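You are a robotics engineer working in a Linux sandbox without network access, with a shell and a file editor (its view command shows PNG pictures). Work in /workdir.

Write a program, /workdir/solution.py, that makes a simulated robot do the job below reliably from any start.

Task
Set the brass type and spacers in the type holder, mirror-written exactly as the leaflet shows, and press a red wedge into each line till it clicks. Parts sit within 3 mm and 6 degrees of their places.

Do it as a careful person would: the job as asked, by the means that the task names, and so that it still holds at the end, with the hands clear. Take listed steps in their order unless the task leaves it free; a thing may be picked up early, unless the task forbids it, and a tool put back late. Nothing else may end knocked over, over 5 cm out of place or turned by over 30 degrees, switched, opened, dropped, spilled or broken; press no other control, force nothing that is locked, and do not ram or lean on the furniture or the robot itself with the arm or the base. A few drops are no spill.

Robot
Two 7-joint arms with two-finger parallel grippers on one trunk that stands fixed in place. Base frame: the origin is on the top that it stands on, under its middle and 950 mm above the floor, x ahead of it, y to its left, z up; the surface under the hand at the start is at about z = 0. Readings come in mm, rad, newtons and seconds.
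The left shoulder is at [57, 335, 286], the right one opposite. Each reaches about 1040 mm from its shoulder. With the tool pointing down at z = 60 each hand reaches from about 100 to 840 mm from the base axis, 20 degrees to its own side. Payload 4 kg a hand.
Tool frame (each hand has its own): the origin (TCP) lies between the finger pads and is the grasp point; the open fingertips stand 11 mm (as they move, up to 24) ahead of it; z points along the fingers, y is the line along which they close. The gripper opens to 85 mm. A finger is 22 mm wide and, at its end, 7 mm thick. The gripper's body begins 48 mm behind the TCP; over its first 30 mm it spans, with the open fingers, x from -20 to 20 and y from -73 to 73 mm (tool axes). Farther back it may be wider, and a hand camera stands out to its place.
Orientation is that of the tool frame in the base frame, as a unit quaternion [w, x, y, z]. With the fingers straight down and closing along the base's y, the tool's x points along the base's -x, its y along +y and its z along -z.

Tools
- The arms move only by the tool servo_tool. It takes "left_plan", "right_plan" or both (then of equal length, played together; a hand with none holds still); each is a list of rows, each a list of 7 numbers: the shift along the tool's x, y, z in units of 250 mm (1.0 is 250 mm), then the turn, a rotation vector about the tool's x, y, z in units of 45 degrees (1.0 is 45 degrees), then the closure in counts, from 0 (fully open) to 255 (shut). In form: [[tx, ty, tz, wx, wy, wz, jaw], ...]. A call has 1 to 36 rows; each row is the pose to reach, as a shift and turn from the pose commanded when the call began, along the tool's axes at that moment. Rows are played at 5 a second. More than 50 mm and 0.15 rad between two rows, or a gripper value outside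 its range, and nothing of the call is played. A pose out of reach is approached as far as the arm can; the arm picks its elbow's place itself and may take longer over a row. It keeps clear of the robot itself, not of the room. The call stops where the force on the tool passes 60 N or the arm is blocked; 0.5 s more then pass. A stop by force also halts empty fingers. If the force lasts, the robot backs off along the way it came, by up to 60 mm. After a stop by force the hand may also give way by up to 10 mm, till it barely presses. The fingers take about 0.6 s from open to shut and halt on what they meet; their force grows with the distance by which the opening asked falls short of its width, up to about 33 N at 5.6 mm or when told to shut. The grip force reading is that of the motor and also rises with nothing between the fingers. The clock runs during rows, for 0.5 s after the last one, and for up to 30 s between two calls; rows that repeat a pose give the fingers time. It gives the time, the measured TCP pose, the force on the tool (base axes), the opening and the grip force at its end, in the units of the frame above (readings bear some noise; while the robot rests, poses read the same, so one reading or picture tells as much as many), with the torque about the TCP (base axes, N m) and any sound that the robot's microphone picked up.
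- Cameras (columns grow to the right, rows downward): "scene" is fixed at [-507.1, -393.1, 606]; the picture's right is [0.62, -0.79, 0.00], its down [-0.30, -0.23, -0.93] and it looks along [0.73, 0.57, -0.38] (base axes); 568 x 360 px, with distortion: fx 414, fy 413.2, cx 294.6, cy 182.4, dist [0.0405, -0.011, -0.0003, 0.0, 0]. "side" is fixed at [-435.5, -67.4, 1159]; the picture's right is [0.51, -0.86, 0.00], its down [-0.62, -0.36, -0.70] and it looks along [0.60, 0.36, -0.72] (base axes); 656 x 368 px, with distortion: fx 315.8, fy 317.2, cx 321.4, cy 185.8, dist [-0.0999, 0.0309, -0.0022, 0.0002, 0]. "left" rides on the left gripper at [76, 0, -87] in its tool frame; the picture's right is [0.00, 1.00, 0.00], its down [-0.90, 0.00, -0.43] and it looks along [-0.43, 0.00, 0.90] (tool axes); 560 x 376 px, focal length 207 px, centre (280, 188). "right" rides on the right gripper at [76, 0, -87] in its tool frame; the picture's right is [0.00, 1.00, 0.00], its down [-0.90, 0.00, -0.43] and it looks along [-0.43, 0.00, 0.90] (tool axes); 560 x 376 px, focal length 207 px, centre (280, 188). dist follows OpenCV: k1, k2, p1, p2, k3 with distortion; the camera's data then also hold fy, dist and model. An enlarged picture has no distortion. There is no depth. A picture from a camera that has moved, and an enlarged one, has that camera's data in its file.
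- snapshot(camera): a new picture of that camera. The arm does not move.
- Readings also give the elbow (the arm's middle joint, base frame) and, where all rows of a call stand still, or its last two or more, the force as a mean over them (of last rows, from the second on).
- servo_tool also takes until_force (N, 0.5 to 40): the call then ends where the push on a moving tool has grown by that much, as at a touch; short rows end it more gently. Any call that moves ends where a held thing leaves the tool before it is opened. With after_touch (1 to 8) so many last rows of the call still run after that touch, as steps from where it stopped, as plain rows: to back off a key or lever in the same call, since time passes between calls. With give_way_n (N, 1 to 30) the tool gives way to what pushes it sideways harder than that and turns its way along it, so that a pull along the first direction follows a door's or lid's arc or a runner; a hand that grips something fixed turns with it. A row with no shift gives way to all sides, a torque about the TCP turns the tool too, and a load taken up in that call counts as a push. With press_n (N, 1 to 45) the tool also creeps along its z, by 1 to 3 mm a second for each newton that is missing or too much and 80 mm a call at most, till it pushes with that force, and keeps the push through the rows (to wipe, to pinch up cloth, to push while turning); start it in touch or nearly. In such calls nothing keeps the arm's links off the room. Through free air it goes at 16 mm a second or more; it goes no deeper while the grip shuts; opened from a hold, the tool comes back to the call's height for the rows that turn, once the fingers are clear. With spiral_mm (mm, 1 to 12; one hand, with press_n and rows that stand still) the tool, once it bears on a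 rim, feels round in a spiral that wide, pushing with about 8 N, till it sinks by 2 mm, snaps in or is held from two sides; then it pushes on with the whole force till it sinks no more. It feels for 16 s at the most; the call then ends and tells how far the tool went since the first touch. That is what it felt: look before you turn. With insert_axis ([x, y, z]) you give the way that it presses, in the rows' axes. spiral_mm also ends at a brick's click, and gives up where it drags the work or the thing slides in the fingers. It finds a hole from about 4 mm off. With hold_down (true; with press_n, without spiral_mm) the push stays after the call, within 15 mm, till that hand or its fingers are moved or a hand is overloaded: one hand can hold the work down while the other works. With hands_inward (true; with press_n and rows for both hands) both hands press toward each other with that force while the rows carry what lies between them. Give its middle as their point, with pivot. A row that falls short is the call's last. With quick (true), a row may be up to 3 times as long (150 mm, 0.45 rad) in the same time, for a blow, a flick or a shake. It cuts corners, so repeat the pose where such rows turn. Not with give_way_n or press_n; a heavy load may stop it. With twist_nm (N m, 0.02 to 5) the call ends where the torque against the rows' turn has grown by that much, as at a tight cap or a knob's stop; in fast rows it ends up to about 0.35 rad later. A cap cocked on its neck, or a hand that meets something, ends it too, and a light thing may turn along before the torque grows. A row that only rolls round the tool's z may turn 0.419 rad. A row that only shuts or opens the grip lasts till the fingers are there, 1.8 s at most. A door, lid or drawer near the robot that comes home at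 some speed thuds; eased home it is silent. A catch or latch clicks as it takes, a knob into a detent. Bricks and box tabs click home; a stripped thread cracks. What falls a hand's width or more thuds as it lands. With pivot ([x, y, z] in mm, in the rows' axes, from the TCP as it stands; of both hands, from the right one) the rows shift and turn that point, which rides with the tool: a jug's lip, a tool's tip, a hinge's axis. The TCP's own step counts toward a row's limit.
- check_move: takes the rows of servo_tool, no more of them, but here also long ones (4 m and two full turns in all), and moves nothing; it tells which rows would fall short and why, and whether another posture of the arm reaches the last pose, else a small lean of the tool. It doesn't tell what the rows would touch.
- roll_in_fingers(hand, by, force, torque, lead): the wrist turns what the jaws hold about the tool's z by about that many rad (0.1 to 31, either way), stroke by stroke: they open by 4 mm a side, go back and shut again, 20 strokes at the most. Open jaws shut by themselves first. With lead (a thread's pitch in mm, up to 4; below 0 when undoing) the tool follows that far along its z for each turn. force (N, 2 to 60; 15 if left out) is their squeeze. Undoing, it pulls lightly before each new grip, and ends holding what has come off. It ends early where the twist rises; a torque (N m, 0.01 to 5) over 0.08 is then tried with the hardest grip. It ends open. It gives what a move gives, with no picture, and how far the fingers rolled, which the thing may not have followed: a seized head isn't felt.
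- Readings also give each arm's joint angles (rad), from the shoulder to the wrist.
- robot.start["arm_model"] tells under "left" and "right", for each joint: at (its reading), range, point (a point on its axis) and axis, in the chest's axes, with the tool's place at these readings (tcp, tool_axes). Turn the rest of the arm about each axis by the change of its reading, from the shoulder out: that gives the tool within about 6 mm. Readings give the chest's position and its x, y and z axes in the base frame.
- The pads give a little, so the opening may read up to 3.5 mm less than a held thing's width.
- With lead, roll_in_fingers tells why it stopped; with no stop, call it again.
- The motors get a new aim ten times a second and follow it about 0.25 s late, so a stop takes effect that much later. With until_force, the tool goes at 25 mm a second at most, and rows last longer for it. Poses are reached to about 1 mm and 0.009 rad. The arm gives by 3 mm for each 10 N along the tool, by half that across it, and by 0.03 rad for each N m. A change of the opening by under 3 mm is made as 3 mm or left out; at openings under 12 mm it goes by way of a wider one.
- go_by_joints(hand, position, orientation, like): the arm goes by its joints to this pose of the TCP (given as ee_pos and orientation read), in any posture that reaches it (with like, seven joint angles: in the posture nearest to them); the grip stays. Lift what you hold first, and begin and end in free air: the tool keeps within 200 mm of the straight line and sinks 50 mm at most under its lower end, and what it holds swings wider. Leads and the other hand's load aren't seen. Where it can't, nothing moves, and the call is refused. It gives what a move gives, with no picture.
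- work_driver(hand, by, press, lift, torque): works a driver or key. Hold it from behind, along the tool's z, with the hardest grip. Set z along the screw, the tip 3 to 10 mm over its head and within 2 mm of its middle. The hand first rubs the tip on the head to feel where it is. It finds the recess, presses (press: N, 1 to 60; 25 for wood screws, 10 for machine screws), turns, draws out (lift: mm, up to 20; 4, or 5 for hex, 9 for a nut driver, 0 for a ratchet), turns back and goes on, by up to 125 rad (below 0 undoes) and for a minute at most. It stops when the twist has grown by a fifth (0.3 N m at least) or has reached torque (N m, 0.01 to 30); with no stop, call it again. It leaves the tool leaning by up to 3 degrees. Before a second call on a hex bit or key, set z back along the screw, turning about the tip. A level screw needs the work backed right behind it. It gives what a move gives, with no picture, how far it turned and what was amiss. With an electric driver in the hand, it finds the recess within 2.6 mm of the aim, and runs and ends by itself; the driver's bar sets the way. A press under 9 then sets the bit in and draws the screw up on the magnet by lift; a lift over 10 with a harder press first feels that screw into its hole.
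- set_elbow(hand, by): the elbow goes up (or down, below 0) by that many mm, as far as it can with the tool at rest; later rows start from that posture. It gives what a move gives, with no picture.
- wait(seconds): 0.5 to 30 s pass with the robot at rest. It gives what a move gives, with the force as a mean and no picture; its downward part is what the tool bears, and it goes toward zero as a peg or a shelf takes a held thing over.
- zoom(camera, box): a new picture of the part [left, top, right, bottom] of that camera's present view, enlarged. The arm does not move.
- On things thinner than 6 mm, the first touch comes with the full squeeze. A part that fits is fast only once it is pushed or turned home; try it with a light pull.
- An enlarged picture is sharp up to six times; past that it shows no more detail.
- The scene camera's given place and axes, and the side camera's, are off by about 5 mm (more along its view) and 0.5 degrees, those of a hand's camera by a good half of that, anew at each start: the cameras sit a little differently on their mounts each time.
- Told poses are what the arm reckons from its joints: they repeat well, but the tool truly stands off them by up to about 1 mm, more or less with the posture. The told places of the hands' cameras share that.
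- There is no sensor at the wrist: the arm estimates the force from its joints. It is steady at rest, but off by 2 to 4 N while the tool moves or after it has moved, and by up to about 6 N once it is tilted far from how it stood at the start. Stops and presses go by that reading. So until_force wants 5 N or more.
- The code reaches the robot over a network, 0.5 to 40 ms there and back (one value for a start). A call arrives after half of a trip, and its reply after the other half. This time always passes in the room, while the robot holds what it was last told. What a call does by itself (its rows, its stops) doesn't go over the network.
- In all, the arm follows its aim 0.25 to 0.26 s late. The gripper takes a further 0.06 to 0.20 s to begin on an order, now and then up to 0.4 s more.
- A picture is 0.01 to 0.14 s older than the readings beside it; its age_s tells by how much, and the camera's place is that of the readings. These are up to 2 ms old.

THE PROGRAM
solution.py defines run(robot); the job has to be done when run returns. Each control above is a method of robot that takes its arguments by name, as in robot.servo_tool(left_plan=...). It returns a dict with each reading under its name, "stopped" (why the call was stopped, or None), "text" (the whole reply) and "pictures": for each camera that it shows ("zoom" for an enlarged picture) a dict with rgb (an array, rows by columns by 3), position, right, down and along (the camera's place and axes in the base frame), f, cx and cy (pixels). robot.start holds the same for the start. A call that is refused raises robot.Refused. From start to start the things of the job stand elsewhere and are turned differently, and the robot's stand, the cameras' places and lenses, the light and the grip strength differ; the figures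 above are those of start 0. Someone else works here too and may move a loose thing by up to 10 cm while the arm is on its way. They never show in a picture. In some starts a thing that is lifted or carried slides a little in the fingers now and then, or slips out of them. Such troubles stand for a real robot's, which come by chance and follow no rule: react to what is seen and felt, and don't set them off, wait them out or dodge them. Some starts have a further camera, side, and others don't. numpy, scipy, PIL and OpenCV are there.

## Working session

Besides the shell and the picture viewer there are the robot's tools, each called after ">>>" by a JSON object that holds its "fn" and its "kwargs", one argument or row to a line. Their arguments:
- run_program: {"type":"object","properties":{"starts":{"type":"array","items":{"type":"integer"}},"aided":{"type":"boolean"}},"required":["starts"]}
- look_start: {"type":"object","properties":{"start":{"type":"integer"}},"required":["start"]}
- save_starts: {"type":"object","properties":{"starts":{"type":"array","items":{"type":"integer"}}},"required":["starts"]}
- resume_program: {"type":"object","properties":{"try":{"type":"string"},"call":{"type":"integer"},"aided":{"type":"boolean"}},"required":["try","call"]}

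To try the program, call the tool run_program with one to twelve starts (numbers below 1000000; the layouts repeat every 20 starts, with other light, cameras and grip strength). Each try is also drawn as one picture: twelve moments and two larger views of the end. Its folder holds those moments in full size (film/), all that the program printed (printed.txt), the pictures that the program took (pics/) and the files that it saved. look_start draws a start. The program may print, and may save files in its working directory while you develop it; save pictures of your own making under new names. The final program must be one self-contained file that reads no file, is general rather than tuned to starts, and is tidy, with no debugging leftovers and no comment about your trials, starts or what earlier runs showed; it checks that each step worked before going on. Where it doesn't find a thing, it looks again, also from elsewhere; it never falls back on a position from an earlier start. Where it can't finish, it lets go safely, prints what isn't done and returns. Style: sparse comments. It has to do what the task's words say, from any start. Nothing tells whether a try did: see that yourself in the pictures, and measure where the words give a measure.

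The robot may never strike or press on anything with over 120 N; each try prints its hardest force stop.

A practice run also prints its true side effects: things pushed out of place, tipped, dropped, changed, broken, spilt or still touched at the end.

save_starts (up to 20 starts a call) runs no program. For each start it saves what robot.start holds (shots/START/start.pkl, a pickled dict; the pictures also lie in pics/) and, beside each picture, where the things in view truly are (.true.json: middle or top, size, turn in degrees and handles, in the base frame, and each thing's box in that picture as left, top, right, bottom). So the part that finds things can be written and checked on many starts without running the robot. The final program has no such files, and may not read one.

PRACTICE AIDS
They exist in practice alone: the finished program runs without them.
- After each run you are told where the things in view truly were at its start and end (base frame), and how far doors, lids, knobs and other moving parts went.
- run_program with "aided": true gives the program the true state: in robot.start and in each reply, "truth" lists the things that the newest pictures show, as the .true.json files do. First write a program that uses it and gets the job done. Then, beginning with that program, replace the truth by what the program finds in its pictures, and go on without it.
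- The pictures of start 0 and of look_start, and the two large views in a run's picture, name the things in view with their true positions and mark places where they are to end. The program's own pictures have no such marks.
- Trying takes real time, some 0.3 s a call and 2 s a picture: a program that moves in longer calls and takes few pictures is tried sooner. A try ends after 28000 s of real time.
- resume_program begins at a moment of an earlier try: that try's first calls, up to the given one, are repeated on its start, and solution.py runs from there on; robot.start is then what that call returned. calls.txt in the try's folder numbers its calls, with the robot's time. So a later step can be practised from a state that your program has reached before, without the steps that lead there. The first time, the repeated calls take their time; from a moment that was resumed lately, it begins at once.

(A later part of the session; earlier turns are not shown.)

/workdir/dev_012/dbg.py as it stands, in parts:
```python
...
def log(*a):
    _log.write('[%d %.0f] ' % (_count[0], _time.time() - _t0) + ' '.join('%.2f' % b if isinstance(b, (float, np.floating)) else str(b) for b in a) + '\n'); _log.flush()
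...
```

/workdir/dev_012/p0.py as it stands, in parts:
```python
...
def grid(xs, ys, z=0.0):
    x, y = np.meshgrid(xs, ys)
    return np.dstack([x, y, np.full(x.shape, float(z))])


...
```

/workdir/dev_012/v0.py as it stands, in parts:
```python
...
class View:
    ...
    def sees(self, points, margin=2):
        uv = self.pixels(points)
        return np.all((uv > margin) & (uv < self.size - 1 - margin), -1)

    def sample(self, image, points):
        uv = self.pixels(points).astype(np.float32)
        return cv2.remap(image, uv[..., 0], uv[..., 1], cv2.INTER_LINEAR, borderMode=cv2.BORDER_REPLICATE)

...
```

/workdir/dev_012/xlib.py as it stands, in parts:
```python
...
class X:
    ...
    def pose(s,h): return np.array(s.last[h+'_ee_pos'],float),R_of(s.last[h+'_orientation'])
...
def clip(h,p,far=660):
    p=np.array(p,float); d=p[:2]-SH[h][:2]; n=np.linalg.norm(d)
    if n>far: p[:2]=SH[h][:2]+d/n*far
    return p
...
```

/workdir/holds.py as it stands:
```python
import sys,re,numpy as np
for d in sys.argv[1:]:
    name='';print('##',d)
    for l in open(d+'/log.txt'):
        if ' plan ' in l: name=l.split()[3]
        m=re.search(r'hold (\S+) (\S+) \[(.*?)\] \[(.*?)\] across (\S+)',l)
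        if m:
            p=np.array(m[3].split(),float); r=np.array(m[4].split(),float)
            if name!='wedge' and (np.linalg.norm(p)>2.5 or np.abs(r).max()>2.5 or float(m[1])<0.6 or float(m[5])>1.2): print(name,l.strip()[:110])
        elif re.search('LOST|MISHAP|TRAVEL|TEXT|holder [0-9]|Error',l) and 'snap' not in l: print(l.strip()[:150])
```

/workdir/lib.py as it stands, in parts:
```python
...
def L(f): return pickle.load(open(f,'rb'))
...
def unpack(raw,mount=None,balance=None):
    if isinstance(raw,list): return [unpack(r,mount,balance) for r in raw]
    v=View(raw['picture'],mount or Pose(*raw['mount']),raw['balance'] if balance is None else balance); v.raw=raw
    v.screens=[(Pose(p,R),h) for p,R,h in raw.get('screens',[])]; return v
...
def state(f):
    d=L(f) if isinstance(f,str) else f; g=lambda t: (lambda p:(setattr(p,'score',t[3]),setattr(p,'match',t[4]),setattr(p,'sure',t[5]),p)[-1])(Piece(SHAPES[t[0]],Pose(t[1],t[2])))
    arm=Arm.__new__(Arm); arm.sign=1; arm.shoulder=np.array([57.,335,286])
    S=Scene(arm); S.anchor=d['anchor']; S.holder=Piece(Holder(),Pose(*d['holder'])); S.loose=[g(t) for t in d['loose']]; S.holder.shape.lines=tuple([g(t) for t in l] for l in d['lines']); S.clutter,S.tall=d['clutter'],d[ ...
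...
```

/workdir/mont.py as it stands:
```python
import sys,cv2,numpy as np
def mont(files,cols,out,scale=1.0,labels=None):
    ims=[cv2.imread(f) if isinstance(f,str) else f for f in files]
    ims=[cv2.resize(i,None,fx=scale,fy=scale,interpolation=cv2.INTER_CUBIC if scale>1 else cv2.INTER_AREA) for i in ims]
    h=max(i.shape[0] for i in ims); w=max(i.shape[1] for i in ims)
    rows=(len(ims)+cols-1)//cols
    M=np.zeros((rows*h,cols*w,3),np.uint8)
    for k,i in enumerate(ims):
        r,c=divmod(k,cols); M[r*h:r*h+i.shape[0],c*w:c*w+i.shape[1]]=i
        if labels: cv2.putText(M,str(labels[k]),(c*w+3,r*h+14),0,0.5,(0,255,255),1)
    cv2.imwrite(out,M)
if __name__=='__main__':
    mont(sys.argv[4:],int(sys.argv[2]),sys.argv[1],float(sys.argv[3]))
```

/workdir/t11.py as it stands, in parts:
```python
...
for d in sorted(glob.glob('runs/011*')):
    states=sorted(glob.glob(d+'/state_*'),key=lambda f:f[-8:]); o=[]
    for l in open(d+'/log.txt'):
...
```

>>> {"fn": "run_program", "kwargs": {
  "starts": [40,41,43,45,47,50]
}}

```text
start 40: the program ran to its end; ended at 1019 s after 627 calls; force stops 0; side effects: none; picture: runs/013_start40/film.png
truly, at the start (base frame, mm): type holder middle [319.0, 142.0, 13.0], turned -95.0 degrees; brass letter u middle [265.0, -170.0, 21.0], turned -22.0 degrees; brass letter r middle [246.0, -224.0, 21.0], turned 91.0 degrees; brass letter b middle [395.0, -55.0, 21.0], turned -90.0 degrees; brass letter a middle [201.0, -30.0, 9.0], turned -97.0 degrees; brass letter n middle [352.0, -100.0, 21.0], turned -27.0 degrees; brass letter i middle [217.0, -120.0, 12.0], turned 3.0 degrees; brass letter s middle [301.0, -15.0, 21.0], turned -90.0 degrees; brass letter m middle [208.0, -86.0, 10.0],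 turned -88.0 degrees; brass letter o middle [401.0, -134.0, 21.0], turned -173.0 degrees; wide spacer middle [301.0, -215.0, 19.0], turned -90.0 degrees; brass letter t middle [301.0, -55.0, 21.0], turned -90.0 degrees; brass letter o middle [348.0, -135.0, 21.0], turned -90.0 degrees; brass letter m middle [345.0, 27.0, 10.0], turned -67.0 degrees; brass letter o middle [348.0, -175.0, 21.0], turned -90.0 degrees; thin spacer middle [299.0, -167.0, 19.0], turned 11.0 degrees
truly, at the end (base frame, mm): type holder middle [319.0, 142.0, 13.0], turned -95.0 degrees; brass letter u middle [336.0, 68.0, 28.0], turned -95.0 degrees; brass letter r middle [338.0, 85.0, 28.0], turned -95.0 degrees; brass letter b middle [339.0, 102.0, 28.0], turned -95.0 degrees; brass letter a middle [341.0, 119.0, 28.0], turned -95.0 degrees; brass letter n middle [343.0, 136.0, 28.0], turned -95.0 degrees; brass letter i middle [344.0, 148.0, 28.0], turned 85.0 degrees; brass letter s middle [344.0, 160.0, 28.0], turned -95.0 degrees; brass letter m middle [294.0, 134.0, 28.0], turned -95.0 degrees; brass letter o middle [295.0, 153.0, 28.0], turned 85.0 degrees; wide spacer middle [300.0, 197.0, 26.0], turned -95.0 degrees; brass letter t middle [291.0, 99.0, 28.0], turned -95.0 degrees; brass letter o middle [292.0, 115.0, 28.0], turned -95.0 degrees; brass letter m middle [346.0, 177.0, 28.0], turned -95.0 degrees; brass letter o middle [348.0, 196.0, 28.0], turned -95.0 degrees; thin spacer middle [297.0, 166.0, 26.0], turned -95.0 degrees
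Both lines are set and their wedges have clicked.

start 41: the program ran to its end; ended at 804 s after 534 calls; force stops 0; side effects: none; picture: runs/013_start41/film.png
truly, at the start (base frame, mm): type holder middle [300.0, 190.0, 13.0], turned -90.0 degrees; brass letter u middle [321.0, -132.0, 21.0], turned 94.0 degrees; brass letter r middle [364.0, -172.0, 21.0], turned -88.0 degrees; brass letter b middle [364.0, 26.0, 21.0], turned -95.0 degrees; brass letter a middle [410.0, -6.0, 21.0], turned 33.0 degrees; brass letter n middle [262.0, -21.0, 21.0], turned 77.0 degrees; brass letter i middle [409.0, -91.0, 21.0], turned -88.0 degrees; brass letter s middle [208.0, -63.0, 11.0], turned 91.0 degrees; brass letter m middle [411.0, -170.0, 21.0], turned -88.0 degrees; brass letter o middle [276.0, -134.0, 21.0], turned -172.0 degrees; wide spacer middle [317.0, -173.0, 19.0], turned -88.0 degrees; brass letter t middle [313.0, -13.0, 21.0], turned -88.0 degrees; brass letter o middle [362.0, -92.0, 21.0], turned -88.0 degrees; brass letter m middle [269.0, 73.0, 12.0], turned -10.0 degrees; brass letter o middle [371.0, -20.0, 21.0], turned -94.0 degrees; thin spacer middle [227.0, 80.0, 10.0], turned 31.0 degrees
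truly, at the end (base frame, mm): type holder middle [300.0, 190.0, 13.0], turned -90.0 degrees; brass letter u middle [324.0, 118.0, 28.0], turned -90.0 degrees; brass letter r middle [324.0, 134.0, 28.0], turned -90.0 degrees; brass letter b middle [324.0, 152.0, 28.0], turned -90.0 degrees; brass letter a middle [324.0, 169.0, 28.0], turned -90.0 degrees; brass letter n middle [324.0, 185.0, 28.0], turned 90.0 degrees; brass letter i middle [324.0, 197.0, 28.0], turned -90.0 degrees; brass letter s middle [324.0, 210.0, 28.0], turned -90.0 degrees; brass letter m middle [324.0, 227.0, 28.0], turned -90.0 degrees; brass letter o middle [276.0, 160.0, 28.0], turned 90.0 degrees; wide spacer middle [276.0, 123.0, 26.0], turned -90.0 degrees; brass letter t middle [276.0, 144.0, 28.0], turned -90.0 degrees; brass letter o middle [276.0, 198.0, 28.0], turned -90.0 degrees; brass letter m middle [276.0, 179.0, 28.0], turned -90.0 degrees; brass letter o middle [324.0, 246.0, 28.0], turned -90.0 degrees; thin spacer middle [276.0, 211.0, 26.0], turned -90.0 degrees
Both lines are set and their wedges have clicked.

start 43: the program ran to its end; ended at 1194 s after 739 calls; force stops 0; side effects: none; picture: runs/013_start43/film.png
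truly, at the start (base frame, mm): type holder middle [358.0, 243.0, 13.0], turned -92.0 degrees; brass letter u middle [417.0, 87.0, 21.0], turned 12.0 degrees; brass letter r middle [400.0, -84.0, 21.0], turned -72.0 degrees; brass letter b middle [461.0, 39.0, 21.0], turned -93.0 degrees; brass letter a middle [463.0, 79.0, 21.0], turned -93.0 degrees; brass letter n middle [328.0, 43.0, 21.0], turned -165.0 degrees; brass letter i middle [456.0, -40.0, 21.0], turned -93.0 degrees; brass letter s middle [314.0, 7.0, 21.0], turned 62.0 degrees; brass letter m middle [451.0, -120.0, 21.0], turned -93.0 degrees; brass letter o middle [411.0, 2.0, 21.0], turned -93.0 degrees; wide spacer middle [357.0, -115.0, 19.0], turned -93.0 degrees; brass letter t middle [357.0, 1.0, 21.0], turned 89.0 degrees; brass letter o middle [409.0, -38.0, 21.0], turned -93.0 degrees; brass letter m middle [266.0, 94.0, 12.0], turned -93.0 degrees; brass letter o middle [360.0, 130.0, 11.0], turned -159.0 degrees; thin spacer middle [360.0, -75.0, 19.0], turned -93.0 degrees
truly, at the end (base frame, mm): type holder middle [358.0, 243.0, 13.0], turned -92.0 degrees; brass letter u middle [380.0, 170.0, 28.0], turned -92.0 degrees; brass letter r middle [380.0, 186.0, 28.0], turned -92.0 degrees; brass letter b middle [380.0, 203.0, 28.0], turned -92.0 degrees; brass letter a middle [381.0, 221.0, 28.0], turned -92.0 degrees; brass letter n middle [381.0, 237.0, 28.0], turned 88.0 degrees; brass letter i middle [382.0, 249.0, 28.0], turned -92.0 degrees; brass letter s middle [383.0, 262.0, 28.0], turned -92.0 degrees; brass letter m middle [383.0, 279.0, 28.0], turned -92.0 degrees; brass letter o middle [333.0, 214.0, 28.0], turned -92.0 degrees; wide spacer middle [335.0, 296.0, 26.0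], turned -92.0 degrees; brass letter t middle [333.0, 197.0, 28.0], turned -92.0 degrees; brass letter o middle [384.0, 298.0, 28.0], turned -92.0 degrees; brass letter m middle [334.0, 233.0, 28.0], turned -92.0 degrees; brass letter o middle [334.0, 252.0, 28.0], turned 88.0 degrees; thin spacer middle [334.0, 265.0, 26.0], turned -92.0 degrees
Both lines are set and their wedges have clicked.

start 45: the program ran to its end; ended at 714 s after 496 calls; force stops 0; side effects: none; picture: runs/013_start45/film.png
truly, at the start (base frame, mm): type holder middle [375.0, 189.0, 13.0], turned -88.0 degrees; brass letter u middle [309.0, -178.0, 21.0], turned -80.0 degrees; brass letter r middle [258.0, -35.0, 9.0], turned 71.0 degrees; brass letter b middle [445.0, -25.0, 21.0], turned -90.0 degrees; brass letter a middle [445.0, 15.0, 21.0], turned -90.0 degrees; brass letter n middle [398.0, -25.0, 21.0], turned -90.0 degrees; brass letter i middle [303.0, -102.0, 21.0], turned 128.0 degrees; brass letter s middle [364.0, -70.0, 21.0], turned 0.0 degrees; brass letter m middle [388.0, -184.0, 21.0], turned -86.0 degrees; brass letter o middle [438.0, -190.0, 21.0], turned -160.0 degrees; wide spacer middle [351.0, -185.0, 19.0], turned -90.0 degrees; brass letter t middle [351.0, -25.0, 21.0], turned -90.0 degrees; brass letter o middle [405.0, -140.0, 21.0], turned 82.0 degrees; brass letter m middle [347.0, -144.0, 21.0], turned 16.0 degrees; brass letter o middle [357.0, 64.0, 12.0], turned -94.0 degrees; thin spacer middle [299.0, -138.0, 19.0], turned -40.0 degrees
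truly, at the end (base frame, mm): type holder middle [375.0, 189.0, 13.0], turned -88.0 degrees; brass letter u middle [402.0, 118.0, 28.0], turned -88.0 degrees; brass letter r middle [401.0, 135.0, 28.0], turned -88.0 degrees; brass letter b middle [400.0, 152.0, 28.0], turned -87.0 degrees; brass letter a middle [400.0, 169.0, 28.0], turned -87.0 degrees; brass letter n middle [399.0, 186.0, 28.0], turned -87.0 degrees; brass letter i middle [399.0, 198.0, 28.0], turned 93.0 degrees; brass letter s middle [398.0, 210.0, 28.0], turned -87.0 degrees; brass letter m middle [397.0, 227.0, 28.0], turned -87.0 degrees; brass letter o middle [396.0, 246.0, 28.0], turned 93.0 degrees; wide spacer middle [354.0, 121.0, 26.0], turned -88.0 degrees; brass letter t middle [353.0, 142.0, 28.0], turned -88.0 degrees; brass letter o middle [352.0, 158.0, 28.0], turned 93.0 degrees; brass letter m middle [351.0, 177.0, 28.0], turned -87.0 degrees; brass letter o middle [350.0, 196.0, 28.0], turned -87.0 degrees; thin spacer middle [350.0, 210.0, 26.0], turned -87.0 degrees
Both lines are set and their wedges have clicked.

start 47: the program ran to its end; ended at 627 s after 445 calls; force stops 0; side effects: none; picture: runs/013_start47/film.png
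truly, at the start (base frame, mm): type holder middle [348.0, 197.0, 13.0], turned -90.0 degrees; brass letter u middle [354.0, -55.0, 21.0], turned -40.0 degrees; brass letter r middle [462.0, -17.0, 21.0], turned -121.0 degrees; brass letter b middle [369.0, 28.0, 21.0], turned 97.0 degrees; brass letter a middle [438.0, 81.0, 12.0], turned -32.0 degrees; brass letter n middle [413.0, -14.0, 21.0], turned -94.0 degrees; brass letter i middle [319.0, -135.0, 21.0], turned -132.0 degrees; brass letter s middle [364.0, -124.0, 21.0], turned 155.0 degrees; brass letter m middle [448.0, -177.0, 21.0], turned -94.0 degrees; brass letter o middle [410.0, -53.0, 21.0], turned -94.0 degrees; wide spacer middle [355.0, -170.0, 19.0], turned -94.0 degrees; brass letter t middle [366.0, -10.0, 21.0], turned -94.0 degrees; brass letter o middle [407.0, -93.0, 21.0], turned -94.0 degrees; brass letter m middle [416.0, 26.0, 21.0], turned -94.0 degrees; brass letter o middle [405.0, -133.0, 21.0], turned -94.0 degrees; thin spacer middle [267.0, -26.0, 10.0], turned 163.0 degrees
truly, at the end (base frame, mm): type holder middle [348.0, 197.0, 13.0], turned -90.0 degrees; brass letter u middle [372.0, 124.0, 28.0], turned -90.0 degrees; brass letter r middle [372.0, 141.0, 28.0], turned -90.0 degrees; brass letter b middle [372.0, 158.0, 28.0], turned -90.0 degrees; brass letter a middle [372.0, 176.0, 28.0], turned -90.0 degrees; brass letter n middle [372.0, 192.0, 28.0], turned -90.0 degrees; brass letter i middle [372.0, 204.0, 28.0], turned 90.0 degrees; brass letter s middle [372.0, 217.0, 28.0], turned -90.0 degrees; brass letter m middle [372.0, 234.0, 28.0], turned -90.0 degrees; brass letter o middle [324.0, 205.0, 28.0], turned -90.0 degrees; wide spacer middle [324.0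, 130.0, 26.0], turned -90.0 degrees; brass letter t middle [324.0, 151.0, 28.0], turned -90.0 degrees; brass letter o middle [324.0, 167.0, 28.0], turned -90.0 degrees; brass letter m middle [324.0, 186.0, 28.0], turned -90.0 degrees; brass letter o middle [372.0, 253.0, 28.0], turned -90.0 degrees; thin spacer middle [325.0, 218.0, 26.0], turned 90.0 degrees
Both lines are set and their wedges have clicked.

start 50: the program ran to its end; ended at 935 s after 642 calls; force stops 0; side effects: none; picture: runs/013_start50/film.png
truly, at the start (base frame, mm): type holder middle [350.0, 140.0, 13.0], turned -90.0 degrees; brass letter u middle [392.0, -52.0, 21.0], turned -25.0 degrees; brass letter r middle [398.0, -215.0, 21.0], turned -90.0 degrees; brass letter b middle [445.0, -55.0, 21.0], turned -90.0 degrees; brass letter a middle [264.0, -117.0, 12.0], turned 8.0 degrees; brass letter n middle [416.0, 23.0, 12.0], turned -60.0 degrees; brass letter i middle [445.0, -135.0, 21.0], turned -90.0 degrees; brass letter s middle [351.0, -15.0, 21.0], turned -90.0 degrees; brass letter m middle [445.0, -215.0, 21.0], turned -90.0 degrees; brass letter o middle [453.0, 30.0, 12.0], turned -1.0 degrees; wide spacer middle [296.0, -219.0, 19.0], turned -101.0 degrees; brass letter t middle [358.0, -169.0, 21.0], turned -147.0 degrees; brass letter o middle [247.0, -52.0, 9.0], turned -153.0 degrees; brass letter m middle [398.0, -15.0, 21.0], turned -90.0 degrees; brass letter o middle [346.0, -46.0, 21.0], turned 90.0 degrees; thin spacer middle [350.0, -127.0, 19.0], turned -9.0 degrees
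truly, at the end (base frame, mm): type holder middle [350.0, 140.0, 13.0], turned -90.0 degrees; brass letter u middle [374.0, 68.0, 28.0], turned -90.0 degrees; brass letter r middle [374.0, 84.0, 28.0], turned -90.0 degrees; brass letter b middle [374.0, 101.0, 28.0], turned -90.0 degrees; brass letter a middle [374.0, 119.0, 28.0], turned -90.0 degrees; brass letter n middle [374.0, 135.0, 28.0], turned -90.0 degrees; brass letter i middle [374.0, 147.0, 28.0], turned -90.0 degrees; brass letter s middle [374.0, 160.0, 28.0], turned -90.0 degrees; brass letter m middle [374.0, 177.0, 28.0], turned -90.0 degrees; brass letter o middle [374.0, 196.0, 28.0], turned -90.0 degrees; wide spacer middle [326.0, 73.0, 26.0], turned -90.0 degrees; brass letter t middle [326.0, 94.0, 28.0], turned -90.0 degrees; brass letter o middle [326.0, 148.0, 28.0], turned -90.0 degrees; brass letter m middle [326.0, 129.0, 28.0], turned -90.0 degrees; brass letter o middle [326.0, 110.0, 28.0], turned 90.0 degrees; thin spacer middle [326.0, 161.0, 26.0], turned -90.0 degrees
Both lines are set and their wedges have clicked.
```

```bash
cd /workdir && cat > endv.py <<'E'
from lib import *
ims=[]
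for d in sys.argv[1:]:
    fs=sorted(glob.glob(d+'/view*.pkl')); S=state(sorted(glob.glob(d+'/state_*'),key=lambda f:f[-8:])[-1])
    v=unpack(L(fs[-1]))
    P=S.holder.pose(grid(np.arange(100,-100,-0.33),np.arange(-52,52,0.33),39))
    I=np.ascontiguousarray(np.clip(v.sample(v.rgb,P)*v.sees(P)[...,None],0,255).astype(np.uint8)[::-1,:,::-1])
    cv2.putText(I,d[-8:],(5,16),0,0.6,(255,255,0),1); ims.append(I)
if len(ims)%2: ims.append(ims[0]*0)
cv2.imwrite('o.png',np.vstack([np.hstack(ims[i:i+2]) for i in range(0,len(ims),2)]))
E
python endv.py runs/013*; python holds.py runs/013* | cut -c1-130; grep -h -E "press|touch|SET wedge" runs/013*/log.txt | cut -c1-90 | head -50
```

```text
## runs/013_start40
[5 17] holder 0.90 [324. 142.   0.] -96.00
R [87 395] hold 0.84 0.84 [ 1.53  0.03 -1.54] [-0.  -0.6 -0. ] across 2.13 gap 20.80
A [140 577] hold 0.74 0.74 [1.56 0.04 2.51] [0.  2.2 0. ] across 1.17 gap 20.80
A [164 666] hold 0.79 0.79 [-1.   -0.14 -2.62] [0.  3.5 0. ] across 1.85 gap 20.80
A [191 778] hold 0.80 0.80 [ 0.08 -0.05 -3.13] [ 0.   1.9 -0. ] across 1.84 gap 20.80
M [249 932] hold 0.75 0.75 [0.03 0.09 1.61] [0.  2.3 0. ] across 1.32 gap 20.80
O [311 1171] hold 0.82 0.82 [ 0.21 -0.03 -4.15] [ 0.   1.4 -0. ] across 2.55 gap 20.80
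M [487 1754] hold 0.75 0.75 [-0.4   0.1  -3.21] [-0.   1.2  0. ] across 1.48 gap 20.80
## runs/013_start41
[5 15] holder 0.88 [298. 192.   0.] -88.00
S [178 703] hold 0.68 0.68 [-0.1   2.4   1.69] [-2.6  0.   0. ] across 0.10 gap 15.70
wide [444 1523] hold 0.69 0.69 [-2.46  0.11 -1.55] [0.  0.8 0. ] across 0.76 gap 21.30
## runs/013_start43
[5 17] holder 0.92 [358. 242.   0.] -92.00
O [374 1246] hold 0.63 0.63 [-0.04 -2.63  1.97] [ 2.6 -0.  -0. ] across 0.09 gap 18.80
[460 1542] TEXT ['stopped in row 9 (left hand): the held thing left the tool; the commanded pose is now the measured one']
[461 1544] LOST 2 0.00 [347.5  132.29  67.6 ]
[462 1546] MISHAP File "solution.py", line 1203, in go
[492 1690] TEXT ['stopped in row 17 (left hand): the held thing left the tool; the commanded pose is now the measured one']
[493 1692] LOST 2 0.00 [482.79 255.18  65.46]
[494 1693] MISHAP File "solution.py", line 1203, in go
2 [529 1823] hold 0.76 0.76 [-1.08 -0.    0.56] [ 0. -3. -0.] across 0.18 gap 20.70
[580 2035] TEXT ['stopped in row 14 (left hand): the held thing left the tool; the commanded pose is now the measured one']
[581 2037] LOST 2 0.00 [419.11 264.88  77.6 ]
[582 2038] MISHAP File "solution.py", line 1203, in go
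## runs/013_start45
[5 17] holder 0.91 [376. 194.   0.] -88.00
## runs/013_start47
[5 16] holder 0.87 [350. 198.   0.] -92.00
B [101 405] hold 0.71 0.71 [-0.39  0.56 -2.47] [-0.1  2.   0. ] across 1.14 gap 20.70
[156 555] TEXT ['stopped in row 2 (left hand): the held thing left the tool; the commanded pose is now the measured one']
[157 557] LOST S 0.00 [ 369.13 -125.46   46.1 ]
[158 559] MISHAP File "solution.py", line 1203, in go
M [189 688] hold 0.54 0.43 [3.99 0.2  2.04] [-0.  -2.4  0. ] across 2.26 gap 20.70
M [191 694] hold 0.55 0.55 [-0.63  0.12 -1.18] [-0.   0.2 -0. ] across 0.18 gap 20.70
M [197 712] hold 0.73 0.73 [-4.8   0.11 -4.54] [-0.   3.9  0. ] across 1.46 gap 20.70
wide [263 959] hold 0.56 0.56 [-0.82  0.16 -1.77] [-0.   0.4  0. ] across 0.34 gap 20.70
O [291 1029] hold 0.72 0.72 [-0.69  0.51 -2.87] [-0.  1.  0.] across 1.11 gap 20.70
M [305 1067] hold 0.59 0.59 [-0.04  0.4  -0.73] [-0.  0.  0.] across 0.54 gap 20.70
## runs/013_start50
[5 16] holder 0.88 [350. 144.   0.] -92.00
[221 762] MISHAP File "solution.py", line 1456, in pick
wide [297 1019] hold 0.59 0.59 [-0.85 -0.16 -1.82] [ 0.   0.7 -0. ] across 0.42 gap 20.90
O [325 1094] hold 0.80 0.80 [-2.16 -0.36 -0.71] [ 0.  -0.1 -0. ] across 1.42 gap 20.90
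O [364 1246] hold 0.51 0.51 [ 0.29  1.05 -0.04] [ 0.  -0.   0.3] across 1.04 gap 23.00
2 [461 1566] hold 0.65 0.65 [0.11 1.97 1.62] [-2.4 -0.  -0. ] across 0.22 gap 13.30
wide [532 1812] hold 0.76 0.76 [-0.72 -0.2  -2.6 ] [ 0.   0.9 -0. ] across 0.97 gap 20.90
[362 1333] SET wedge 0.85 [-0.51  0.02  0.34] [-0. -0.  0.]
[364 1339] touch [ 0.17 -0.45 -0.06] [-1.9 -1.7  2. ]
[365 1345] press 18 [ 0.67 -0.49 -0.46] [-2.3  0.1 19.9] False
[366 1351] press 32 [ 0.37  0.01 -1.46] [-5.2  1.9 33.4] True
[614 2214] SET wedge 0.83 [-0.45  0.11  0.25] [-0.   0.  -0.3]
[616 2221] touch [ 0.15  0.02 -0.03] [-1.  -0.3  1.9]
[617 2228] press 18 [ 0.71 -0.15 -0.33] [-2.7  0.  18.6] False
[618 2235] press 32 [ 0.01  0.25 -1.13] [-5.4  0.2 30. ] True
[284 1075] SET wedge 0.79 [-0.12 -0.18  0.8 ] [-0.  -0.   0.4]
[286 1082] touch [ 0.56 -0.1  -0.81] [-0.6  3.2  3.8]
[287 1088] press 18 [ 0.9  -0.2  -1.11] [-1.   3.8 17.1] False
[288 1095] press 32 [ 0.7   0.13 -2.51] [-3.4  5.2 31.6] True
[520 1812] SET wedge 0.77 [-0.34  0.12  0.65] [-0.  -0.   0.1]
[522 1819] touch [ 0.34 -0.45 -0.81] [0.8 0.8 2.7]
[523 1826] press 18 [ 0.81 -0.98 -1.33] [-0.3 -1.4 17.3] False
[524 1834] press 32 [ 1.24 -1.45 -2.06] [-2.6 -3.5 31.1] False
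[525 1842] press 45 [ 0.74 -1.19 -2.47] [-5.2 -3.6 44.6] True
[259 902] SET wedge 0.79 [-0.46 -0.08  0.38] [-0. -0.  0.]
[261 909] touch [-0.43 -0.2  -0.6 ] [1.5 0.  1.8]
[262 916] press 18 [-0.   -0.23 -0.9 ] [-2.9  0.5 18.9] False
[263 922] press 32 [-0.07  0.24 -1.8 ] [-4.6  0.4 32.2] True
[726 2523] SET wedge 0.61 [-0.6   0.4   1.27] [ 0.  -0.   0.9]
[728 2529] touch [ 0.37  0.57 -1.35] [2.1 0.8 1.1]
[729 2536] press 18 [ 0.57  0.24 -1.65] [ 0.3  3.3 17.2] False
[730 2543] press 32 [ 0.17  0.84 -2.75] [-3.7  4.5 34.2] True
[271 936] SET wedge 0.79 [-0.51  0.06  0.45] [ 0.   0.  -0.5]
[273 942] touch [ 0.04  0.27 -0.7 ] [ 0.7 -0.1  1.5]
[274 949] press 18 [ 0.54  0.04 -1.1 ] [-1.7  1.5 18.4] False
[275 956] press 32 [ 0.37  0.07 -1.9 ] [-6.3  1.3 34.1] True
[483 1600] SET wedge 0.79 [-0.52  0.33  0.53] [ 0.  0. -0.]
[485 1608] touch [-0.33  0.06 -0.82] [-0.6 -0.9  2. ]
[486 1614] press 18 [ 0.1   0.03 -1.02] [-3.2  0.1 17.8] False
[487 1621] press 32 [-0.36  0.06 -2.02] [-6.   0.7 31.8] True
[241 860] SET wedge 0.83 [-0.57  0.04  0.17] [-0. -0.  0.]
[243 866] touch [-0.25  0.12 -0.52] [ 0.5 -0.9  1.2]
[244 873] press 18 [ 0.22  0.12 -0.82] [-2.8  0.  18.9] False
[245 880] press 32 [ 0.09  0.55 -1.82] [-4.5  1.1 31.6] True
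[432 1463] SET wedge 0.76 [-0.83  0.28  0.34] [-0.  -0.   1.3]
[434 1469] touch [ 0.44  0.41 -0.77] [ 1.  -0.6  0.3]
[435 1475] press 18 [ 0.81 -0.05 -1.07] [ 0.2  0.7 19.7] False
[436 1481] press 32 [ 0.74  0.18 -1.87] [-1.2  1.8 31.6] True
[275 931] SET wedge 0.84 [-0.5  -0.18  0.43] [-0.   0.  -0.3]
[277 939] touch [ 0.61 -0.12 -0.36] [-0.3  0.8  1. ]
[278 946] press 18 [ 1.08 -0.19 -0.66] [-2.3  2.7 17.7] False
[279 953] press 32 [ 0.85  0.11 -1.66] [-6.6  4.3 30.4] True
[629 2129] SET wedge 0.78 [-0.25  0.17  0.8 ] [-0.   0.  -0.5]
[631 2136] touch [-0.46  0.46 -0.8 ] [-0.2  1.6 -1. ]
[632 2143] press 18 [ 0.14  0.46 -1.1 ] [-3.1  3.  18.1] False
[633 2151] press 32 [-0.22  0.69 -2.1 ] [-5.1  6.4 30.7] True
```

View /workdir/o.png

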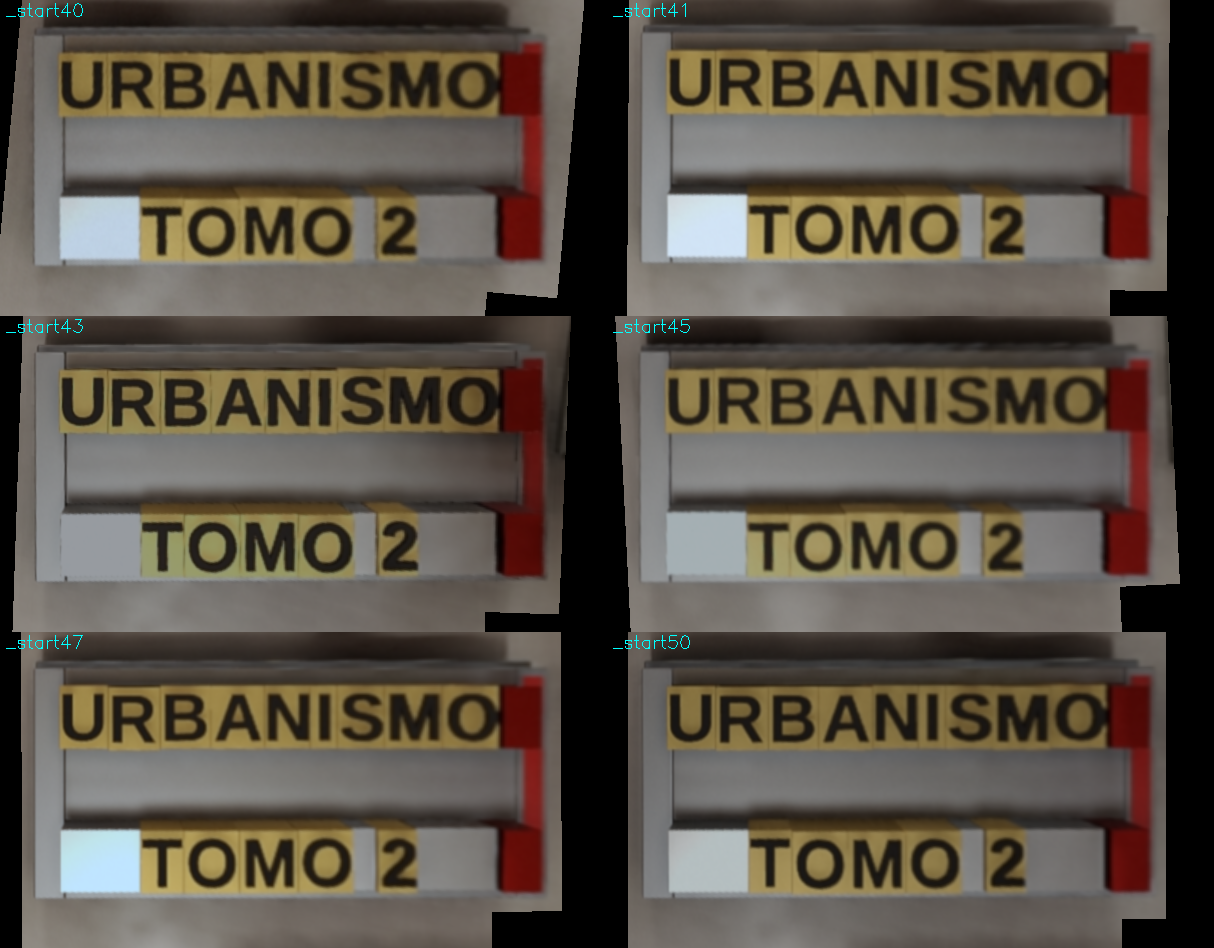

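```bash
cd /workdir && cat > sel.sh <<'E'
#!/bin/bash
awk -v a=$2 -v b=$3 '{n=substr($1,2)+0} n>=a&&n<=b' runs/$1/log.txt | grep -v -E "${4:-channel|still|found}" | cut -c1-165; echo
E
chmod +x sel.sh; ./sel.sh 013_start43 440 690 "channel|still|found [^2]|=====|MISHAP|TEXT"; ./sel.sh 013_start50 210 245 "channel|still|====="
```

```text
[441 1495] hover thin sc 40 m 0.72 at [359.5 -74.7  18.8] up [-0.  0.  1.] lean 0 low 8.7 yaw -94 shift [ 0.16  0.05 -0.  ] -0.25
[444 1499] closed 20.70 21.00 0.00 [-0.3  -0.24  0.69] [1.5 0.  1.7]
[447 1511] hold 0.77 0.77 [ 0.11 -0.22  0.06] [ 0.   1.6 -0. ] across 0.23 gap 20.70
[449 1516] lowered [ 0.42 -0.06  0.7 ] [1.7 1.  0.1]
[450 1519] slid 0.00 [-0.85 -0.26  0.56] [2.1 4.  1.8]
[453 1525] SET thin 0.67 [0.2  0.14 0.  ] [-0.  -0.   0.3]
[453 1525] plan 2 3.98 ('[-5.7   0.    1.25] [180.   0.   0.]', 113, 29.0) None
[455 1530] hover 2 sc 166 m 0.82 at [361.8 -34.6  19.6] up [-0.  0.  1.] lean 1 low 8.7 yaw -94 shift [-0.07  0.19  0.  ] -0.34
[458 1535] closed 20.70 21.00 0.00 [ 0.3   0.69 -0.09] [1.7 0.  1.1]
[461 1544] LOST 2 0.00 [347.5  132.29  67.6 ]
[475 1586]   found 2 sc 63 m 0.65 at [361.8  99.4  18.6] up [ 1.  -0.2  0.1] lean 12 low 9.3 yaw -151
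[483 1628]   first 2 sc 68 m 0.63 at [361.4  99.5  19.1] up [ 1.  -0.2  0.1] lean 13 low 9.3 yaw -151
[485 1656]   examined 2 sc 85 m 0.65 at [361.4  99.6  19.1] up [ 1.  -0.2  0.1] lean 14 low 9.3 yaw -151 True
[485 1660] plan 2 44.89 ('[1.81 0.   1.74] [  -0. -125.   -0.]', 86, 30.0) [483.   257.    10.75] [ -0.  -0. -90.]
[487 1671] hover 2 sc 160 m 0.77 at [361.8  99.7  19.1] up [ 1.  -0.2  0.1] lean 14 low 9.3 yaw -151 shift [ 0.36  0.19 -0.  ] -0.22
[490 1678] closed 20.70 21.00 0.00 [ 0.36 -0.04  0.08] [2.2 0.3 1. ]
[493 1692] LOST 2 0.00 [482.79 255.18  65.46]
[518 1781]   first L sc 67 m 0.70 at [415.  180.8   6.6] up [ 1. -0.  0.] lean 2 low -0.1 yaw 7
[520 1793]   examined L sc 55 m 0.68 at [415.  180.7   6.8] up [ 1. -0.  0.] lean 1 low 0.2 yaw 7 True
[520 1794] plan 2 68.37 ('[ 0.5   0.   -3.75] [ 127.3    0.  -127.3]', 107, 30.0) [483.  257.    6.5] [ 58.1 -75.7  58.1]
[523 1808] hover 2 sc 51 m 0.70 at [414.8 180.8   6.8] up [ 1. -0.  0.] lean 1 low -0.0 yaw 7 shift [-0.24  0.11 -0.  ] -0.07
[526 1813] closed 20.70 21.00 0.00 [-0.3   0.07 -0.44] [ 0.3 -0.6  2.1]
[529 1823] hold 0.76 0.76 [-1.08 -0.    0.56] [ 0. -3. -0.] across 0.18 gap 20.70
[531 1828] put [ 0.15 -0.21  0.46] [0.7 1.  3.4]
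[542 1874]   first 2 sc 67 m 0.57 at [482.9 257.2   6.7] up [-1.  0.  0.] lean 1 low 0.0 yaw -105
[544 1910]   examined 2 sc 75 m 0.59 at [482.9 257.2   6.5] up [-1. -0.  0.] lean 1 low -0.1 yaw -105 True
[544 1912] plan 2 46.09 ('[-1.81  0.    1.74] [159.7   0.   83.1]', 86, 30.0) [483.   257.    10.75] [ 0.  0. 90.]
[546 1921] hover 2 sc 167 m 0.81 at [483.  257.5   6.5] up [-1. -0.  0.] lean 1 low -0.1 yaw -105 shift [0.14 0.26 0.  ] -0.26
[549 1926] closed 21.30 21.00 0.60 [ 0.22 -0.17 -0.13] [ 0.7 -0.3 -0.9]
[553 1945] hold 0.78 0.78 [-0.89  0.3   0.33] [-0.   0.3 -0. ] across 0.78 gap 21.30
[555 1949] put [ 0.05  0.04 -0.09] [-0.3  0.5 -0.3]
[571 2004]   examined 2 sc 144 m 0.66 at [482.9 257.5  11. ] up [ 0. -0.  1.] lean 1 low 0.0 yaw 89 True
[571 2004] plan 2 4.89 ('[-5.7   0.    1.25] [180.   0.   0.]', 113, 29.0) None
[574 2016] hover 2 sc 149 m 0.74 at [482.7 257.1  11. ] up [ 0. -0.  1.] lean 1 low 0.0 yaw 90 shift [-0.22 -0.38 -0.  ] 0.93
[577 2021] closed 21.30 21.00 0.60 [ 0.71 -0.72 -0.33] [0.9 0.  2.3]
[581 2037] LOST 2 0.00 [419.11 264.88  77.6 ]
[595 2071]   found 2 sc 83 m 0.67 at [425.5 277.9   7. ] up [ 1. -0.  0.] lean 2 low 0.0 yaw 144
[603 2109]   first 2 sc 91 m 0.71 at [425.3 278.1   6.5] up [1. 0. 0.] lean 2 low -0.4 yaw 144
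[605 2129]   examined 2 sc 101 m 0.73 at [425.3 278.2   6.4] up [1. 0. 0.] lean 2 low -0.5 yaw 144 True
[605 2130] plan 2 46.68 ('[4.31 0.   1.74] [  -0. -125.   -0.]', 51, 30.0) [483.   257.    10.75] [ -0.  -0. -90.]
[607 2138] hover 2 sc 164 m 0.79 at [425.1 278.3   6.4] up [1. 0. 0.] lean 2 low -0.5 yaw 145 shift [-0.21  0.11  0.  ] 0.35
[610 2142] closed 20.70 21.00 0.00 [0.13 0.34 0.02] [ 1.   1.  -0.9]
[613 2156] hold 0.77 0.77 [ 0.73 -0.35  0.45] [ 0.  -1.6 -0. ] across 0.62 gap 20.70
[615 2160] put [-0.04 -0.58 -0.5 ] [-0.2 -2.3 -3. ]
[637 2216]   examined 2 sc 160 m 0.73 at [482.5 257.2  10.9] up [-0.  0.  1.] lean 1 low 0.0 yaw -89 True
[637 2217] plan 2 3.98 ('[-5.7   0.    1.25] [180.   0.   0.]', 113, 29.0) None
[642 2248] hover 2 sc 164 m 0.79 at [482.8 257.3  10.9] up [-0.  0.  1.] lean 1 low 0.0 yaw -90 shift [ 0.28  0.16 -0.  ] -0.35
[645 2253] closed 21.30 21.00 0.60 [ 0.11  0.95 -0.01] [1.5 0.9 0.3]
[648 2262] hold 0.82 0.82 [-0.25 -0.29  0.18] [ 0.   0.8 -0. ] across 0.43 gap 21.30
[650 2268] lowered [-0.34  0.   -0.63] [ 2.6 -0.8 -0.6]
[651 2271] slid 0.00 [-0.84 -0.09 -0.94] [ 3.2  2.5 -2. ]
[654 2275] SET 2 0.83 [-0.2   0.34 -0.  ] [ 0. -0. -0.]
[663 2307]   examined wide sc 68 m 0.73 at [ 357.1 -114.8   18.5] up [ 0. -0.  1.] lean 0 low 8.5 yaw 87 True
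[663 2307] plan wide 2.58 ('[0. 0. 2.] [180.   0.   0.]', 172, 29.0) None
[665 2337] hover wide sc 63 m 0.77 at [ 357.  -114.4   18.5] up [-0.  0.  1.] lean 0 low 8.5 yaw -93 shift [-0.13  0.38 -0.  ] 0.00
[668 2342] closed 20.70 21.00 0.00 [-0.15  1.09  0.24] [0.9 0.7 2.3]
[671 2354] hold 0.72 0.72 [-0.84 -0.21 -0.91] [ 0.  1. -0.] across 0.29 gap 20.70
[673 2359] lowered [-0.01 -0.24  0.25] [1.2 0.2 0.7]
[674 2361] slid 0.20 [-0.96 -0.52  0.44] [1.1 4.6 0.4]
[677 2367] SET wide 0.63 [ 0.26  0.19 -0.  ] [-0.  0. -0.]
[686 2387]   examined wedge sc 77 m 0.78 at [277.1 -11.1   6.6] up [-1.  0. -0.] lean 0 low 0.1 yaw -13 True
[686 2391] plan wedge 63.52 ('[ 4.36  0.   -0.36] [  -0. -125.   -0.]', 65, 30.0) [483.   257.    10.65] [ -0.  -0. -90.]
[688 2409] hover wedge sc 52 m 0.66 at [276.7 -11.1   6.6] up [ 1. -0. -0.] lean 0 low 0.1 yaw 167 shift [-0.46  0.04 -0.  ] -0.27

[219 740]   examined wedge sc 64 m 0.71 at [475.5 158.6   7.3] up [ 1. -0.  0.] lean 0 low 0.7 yaw 105 True
[219 744] plan wedge 44.89 ('[1.86 0.   1.64] [  -0. -125.   -0.]', 84, 30.0) [475.   159.    10.65] [ -0.  -0. -90.]
[221 762] hover wedge sc -34 m 0.07 at [474.3 159.1   7.3] up [ 1. -0.  0.] lean 0 low 0.7 yaw 106 shift [-1.16  0.56  0.  ] 0.90
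[221 762] MISHAP File "solution.py", line 1456, in pick
[238 811]   examined wedge sc 71 m 0.74 at [ 300.6 -128.9   15.8] up [-1. -0. -0.] lean 0 low 9.3 yaw 11 True
[238 813] plan wedge 46.22 ('[4.36 0.   1.64] [  -0. -125.   -0.]', 50, 30.0) [475.   159.    10.65] [ -0.  -0. -90.]
[240 845] hover wedge sc 80 m 0.86 at [ 300.2 -128.5   15.8] up [ 1.  0. -0.] lean 0 low 9.3 yaw -169 shift [-0.37  0.36 -0.  ] -0.15
[243 851] closed 20.90 21.00 0.00 [-0.66  0.48 -0.23] [-0.1  0.8 -0.7]
```

View /workdir/runs/013_start43/film.png

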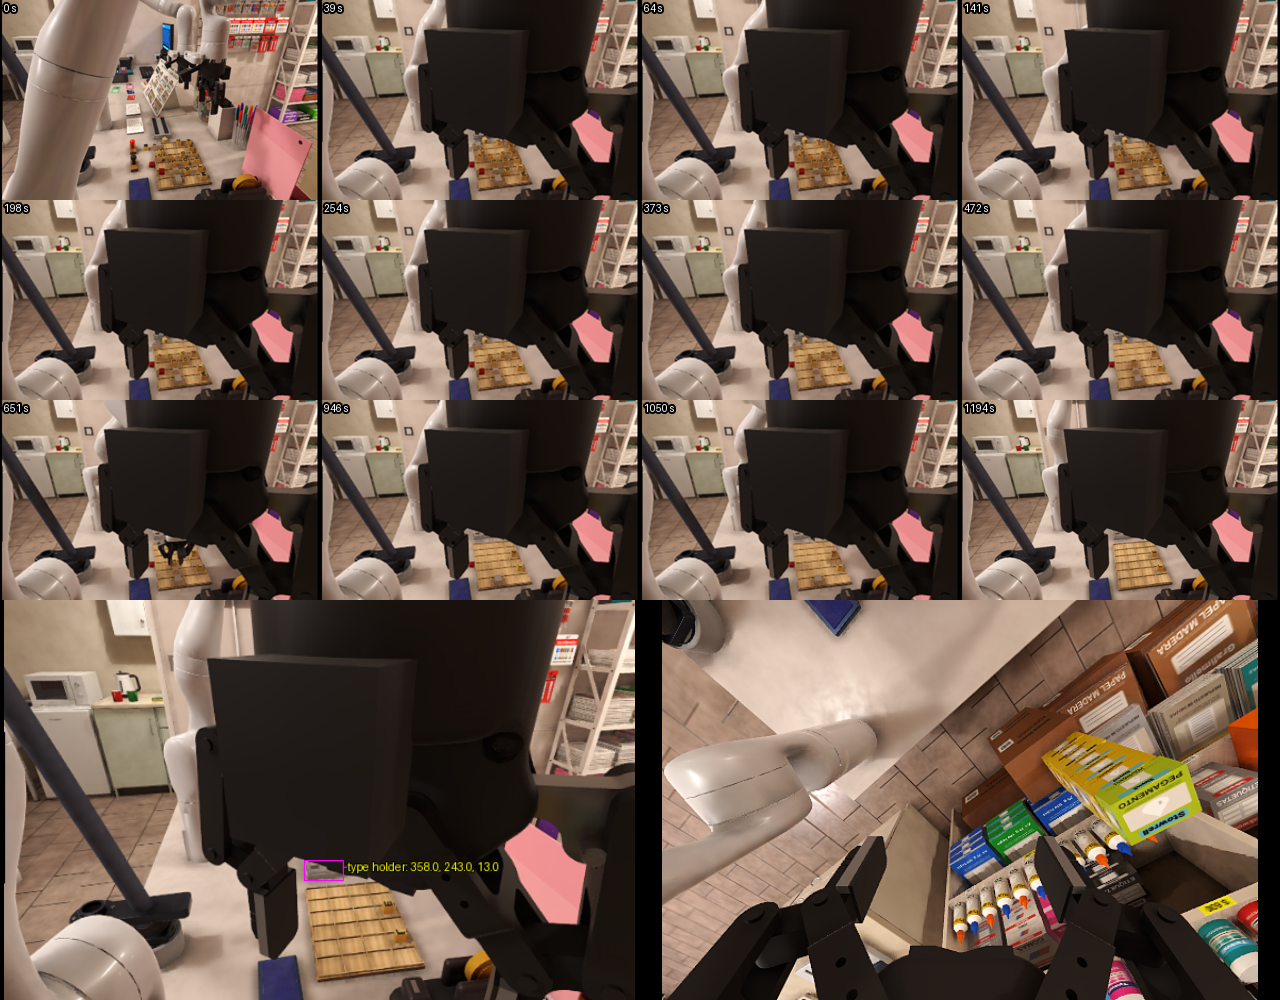

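```bash
cd /workdir && ls *.png | head -60 | tr '\n' ' '; ls runs/00[1-5]*/ | grep -i -E "leaf|card" | head; ls start0/pics; ls runs | head -20 | tr '\n' ' '; ls runs/001*/pics | head -30 | tr '\n' ' '
```

```text
o.png 000_left.json
000_left.png
000_right.json
000_right.png
000_scene.json
000_scene.png
000_side.json
000_side.png
002_start0 003_start0 004_start0 004_start14 005_start1 005_start13 005_start15 005_start17 005_start18 005_start19 005_start2 005_start3 005_start4 005_start6 005_start8 005_start9 006_start3 007_start14 007_start2 008_start19 ls: cannot access 'runs/001*/pics': No such file or directory
```

```bash
cd /workdir && ls runs/002_start0 runs/002_start0/pics runs/003_start0/pics | tr '\n' ' ' | cut -c1-1500; ls -d */ | tr '\n' ' '; find . -iname "*leaf*" | head
```

```text
runs/002_start0: calls.txt e1.pkl e1_left.png e2.pkl e2_zoom.png e3.pkl e3_zoom.png e3b.pkl e3b_zoom.png e4.pkl e4_right.png e5.pkl e5_zoom.png e6.pkl e6_right.png e7.pkl e7_zoom.png film film.png pics printed.txt solution.py  runs/002_start0/pics: 000_left.json 000_left.png 000_right.json 000_right.png 000_scene.json 000_scene.png 000_side.json 000_side.png 003_left.json 003_left.png 004_zoom.json 004_zoom.png 005_zoom.json 005_zoom.png 006_zoom.json 006_zoom.png 009_right.json 009_right.png 010_zoom.json 010_zoom.png 012_right.json 012_right.png 013_zoom.json 013_zoom.png  runs/003_start0/pics: 000_left.json 000_left.png 000_right.json 000_right.png 000_scene.json 000_scene.png 000_side.json 000_side.png 005_zoom.json 005_zoom.png 007_zoom.json 007_zoom.png 009_zoom.json 009_zoom.png 013_zoom.json 013_zoom.png 015_zoom.json 015_zoom.png 019_zoom.json 019_zoom.png 021_zoom.json 021_zoom.png 025_zoom.json 025_zoom.png 027_zoom.json 027_zoom.png 030_zoom.json 030_zoom.png 032_zoom.json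 032_zoom.png 035_zoom.json 035_zoom.png 036_right.json 036_right.png 038_zoom.json 038_zoom.png 050_right.json 050_right.png 
__pycache__/ dev/ dev_011/ dev_012/ pics/ runs/ shots/ start0/ v/ 
```

```bash
cd /workdir && python - <<'E'
import cv2,numpy as np
ims=[cv2.resize(cv2.imread(f'runs/002_start0/{n}.png'),(600,403)) for n in ('e1_left','e2_zoom','e3_zoom','e3b_zoom')]
cv2.imwrite('o.png',np.vstack([np.hstack(ims[:2]),np.hstack(ims[2:])]))
E
ls v pics | head -30 | tr '\n' ' '
```

```text
pics:  v: a.png a2.png b.png c.png found_005_start1.pkl found_005_start13.pkl found_005_start15.pkl found_005_start17.pkl found_005_start18.pkl found_005_start19.pkl found_005_start2.pkl found_005_start3.pkl found_005_start4.pkl found_005_start6.pkl found_005_start8.pkl found_005_start9.pkl found_007_start14.pkl found_007_start2.pkl found_011_start13.pkl found_011_start14.pkl found_011_start15.pkl found_011_start19.pkl found_011_start2.pkl found_011_start8.pkl 
```

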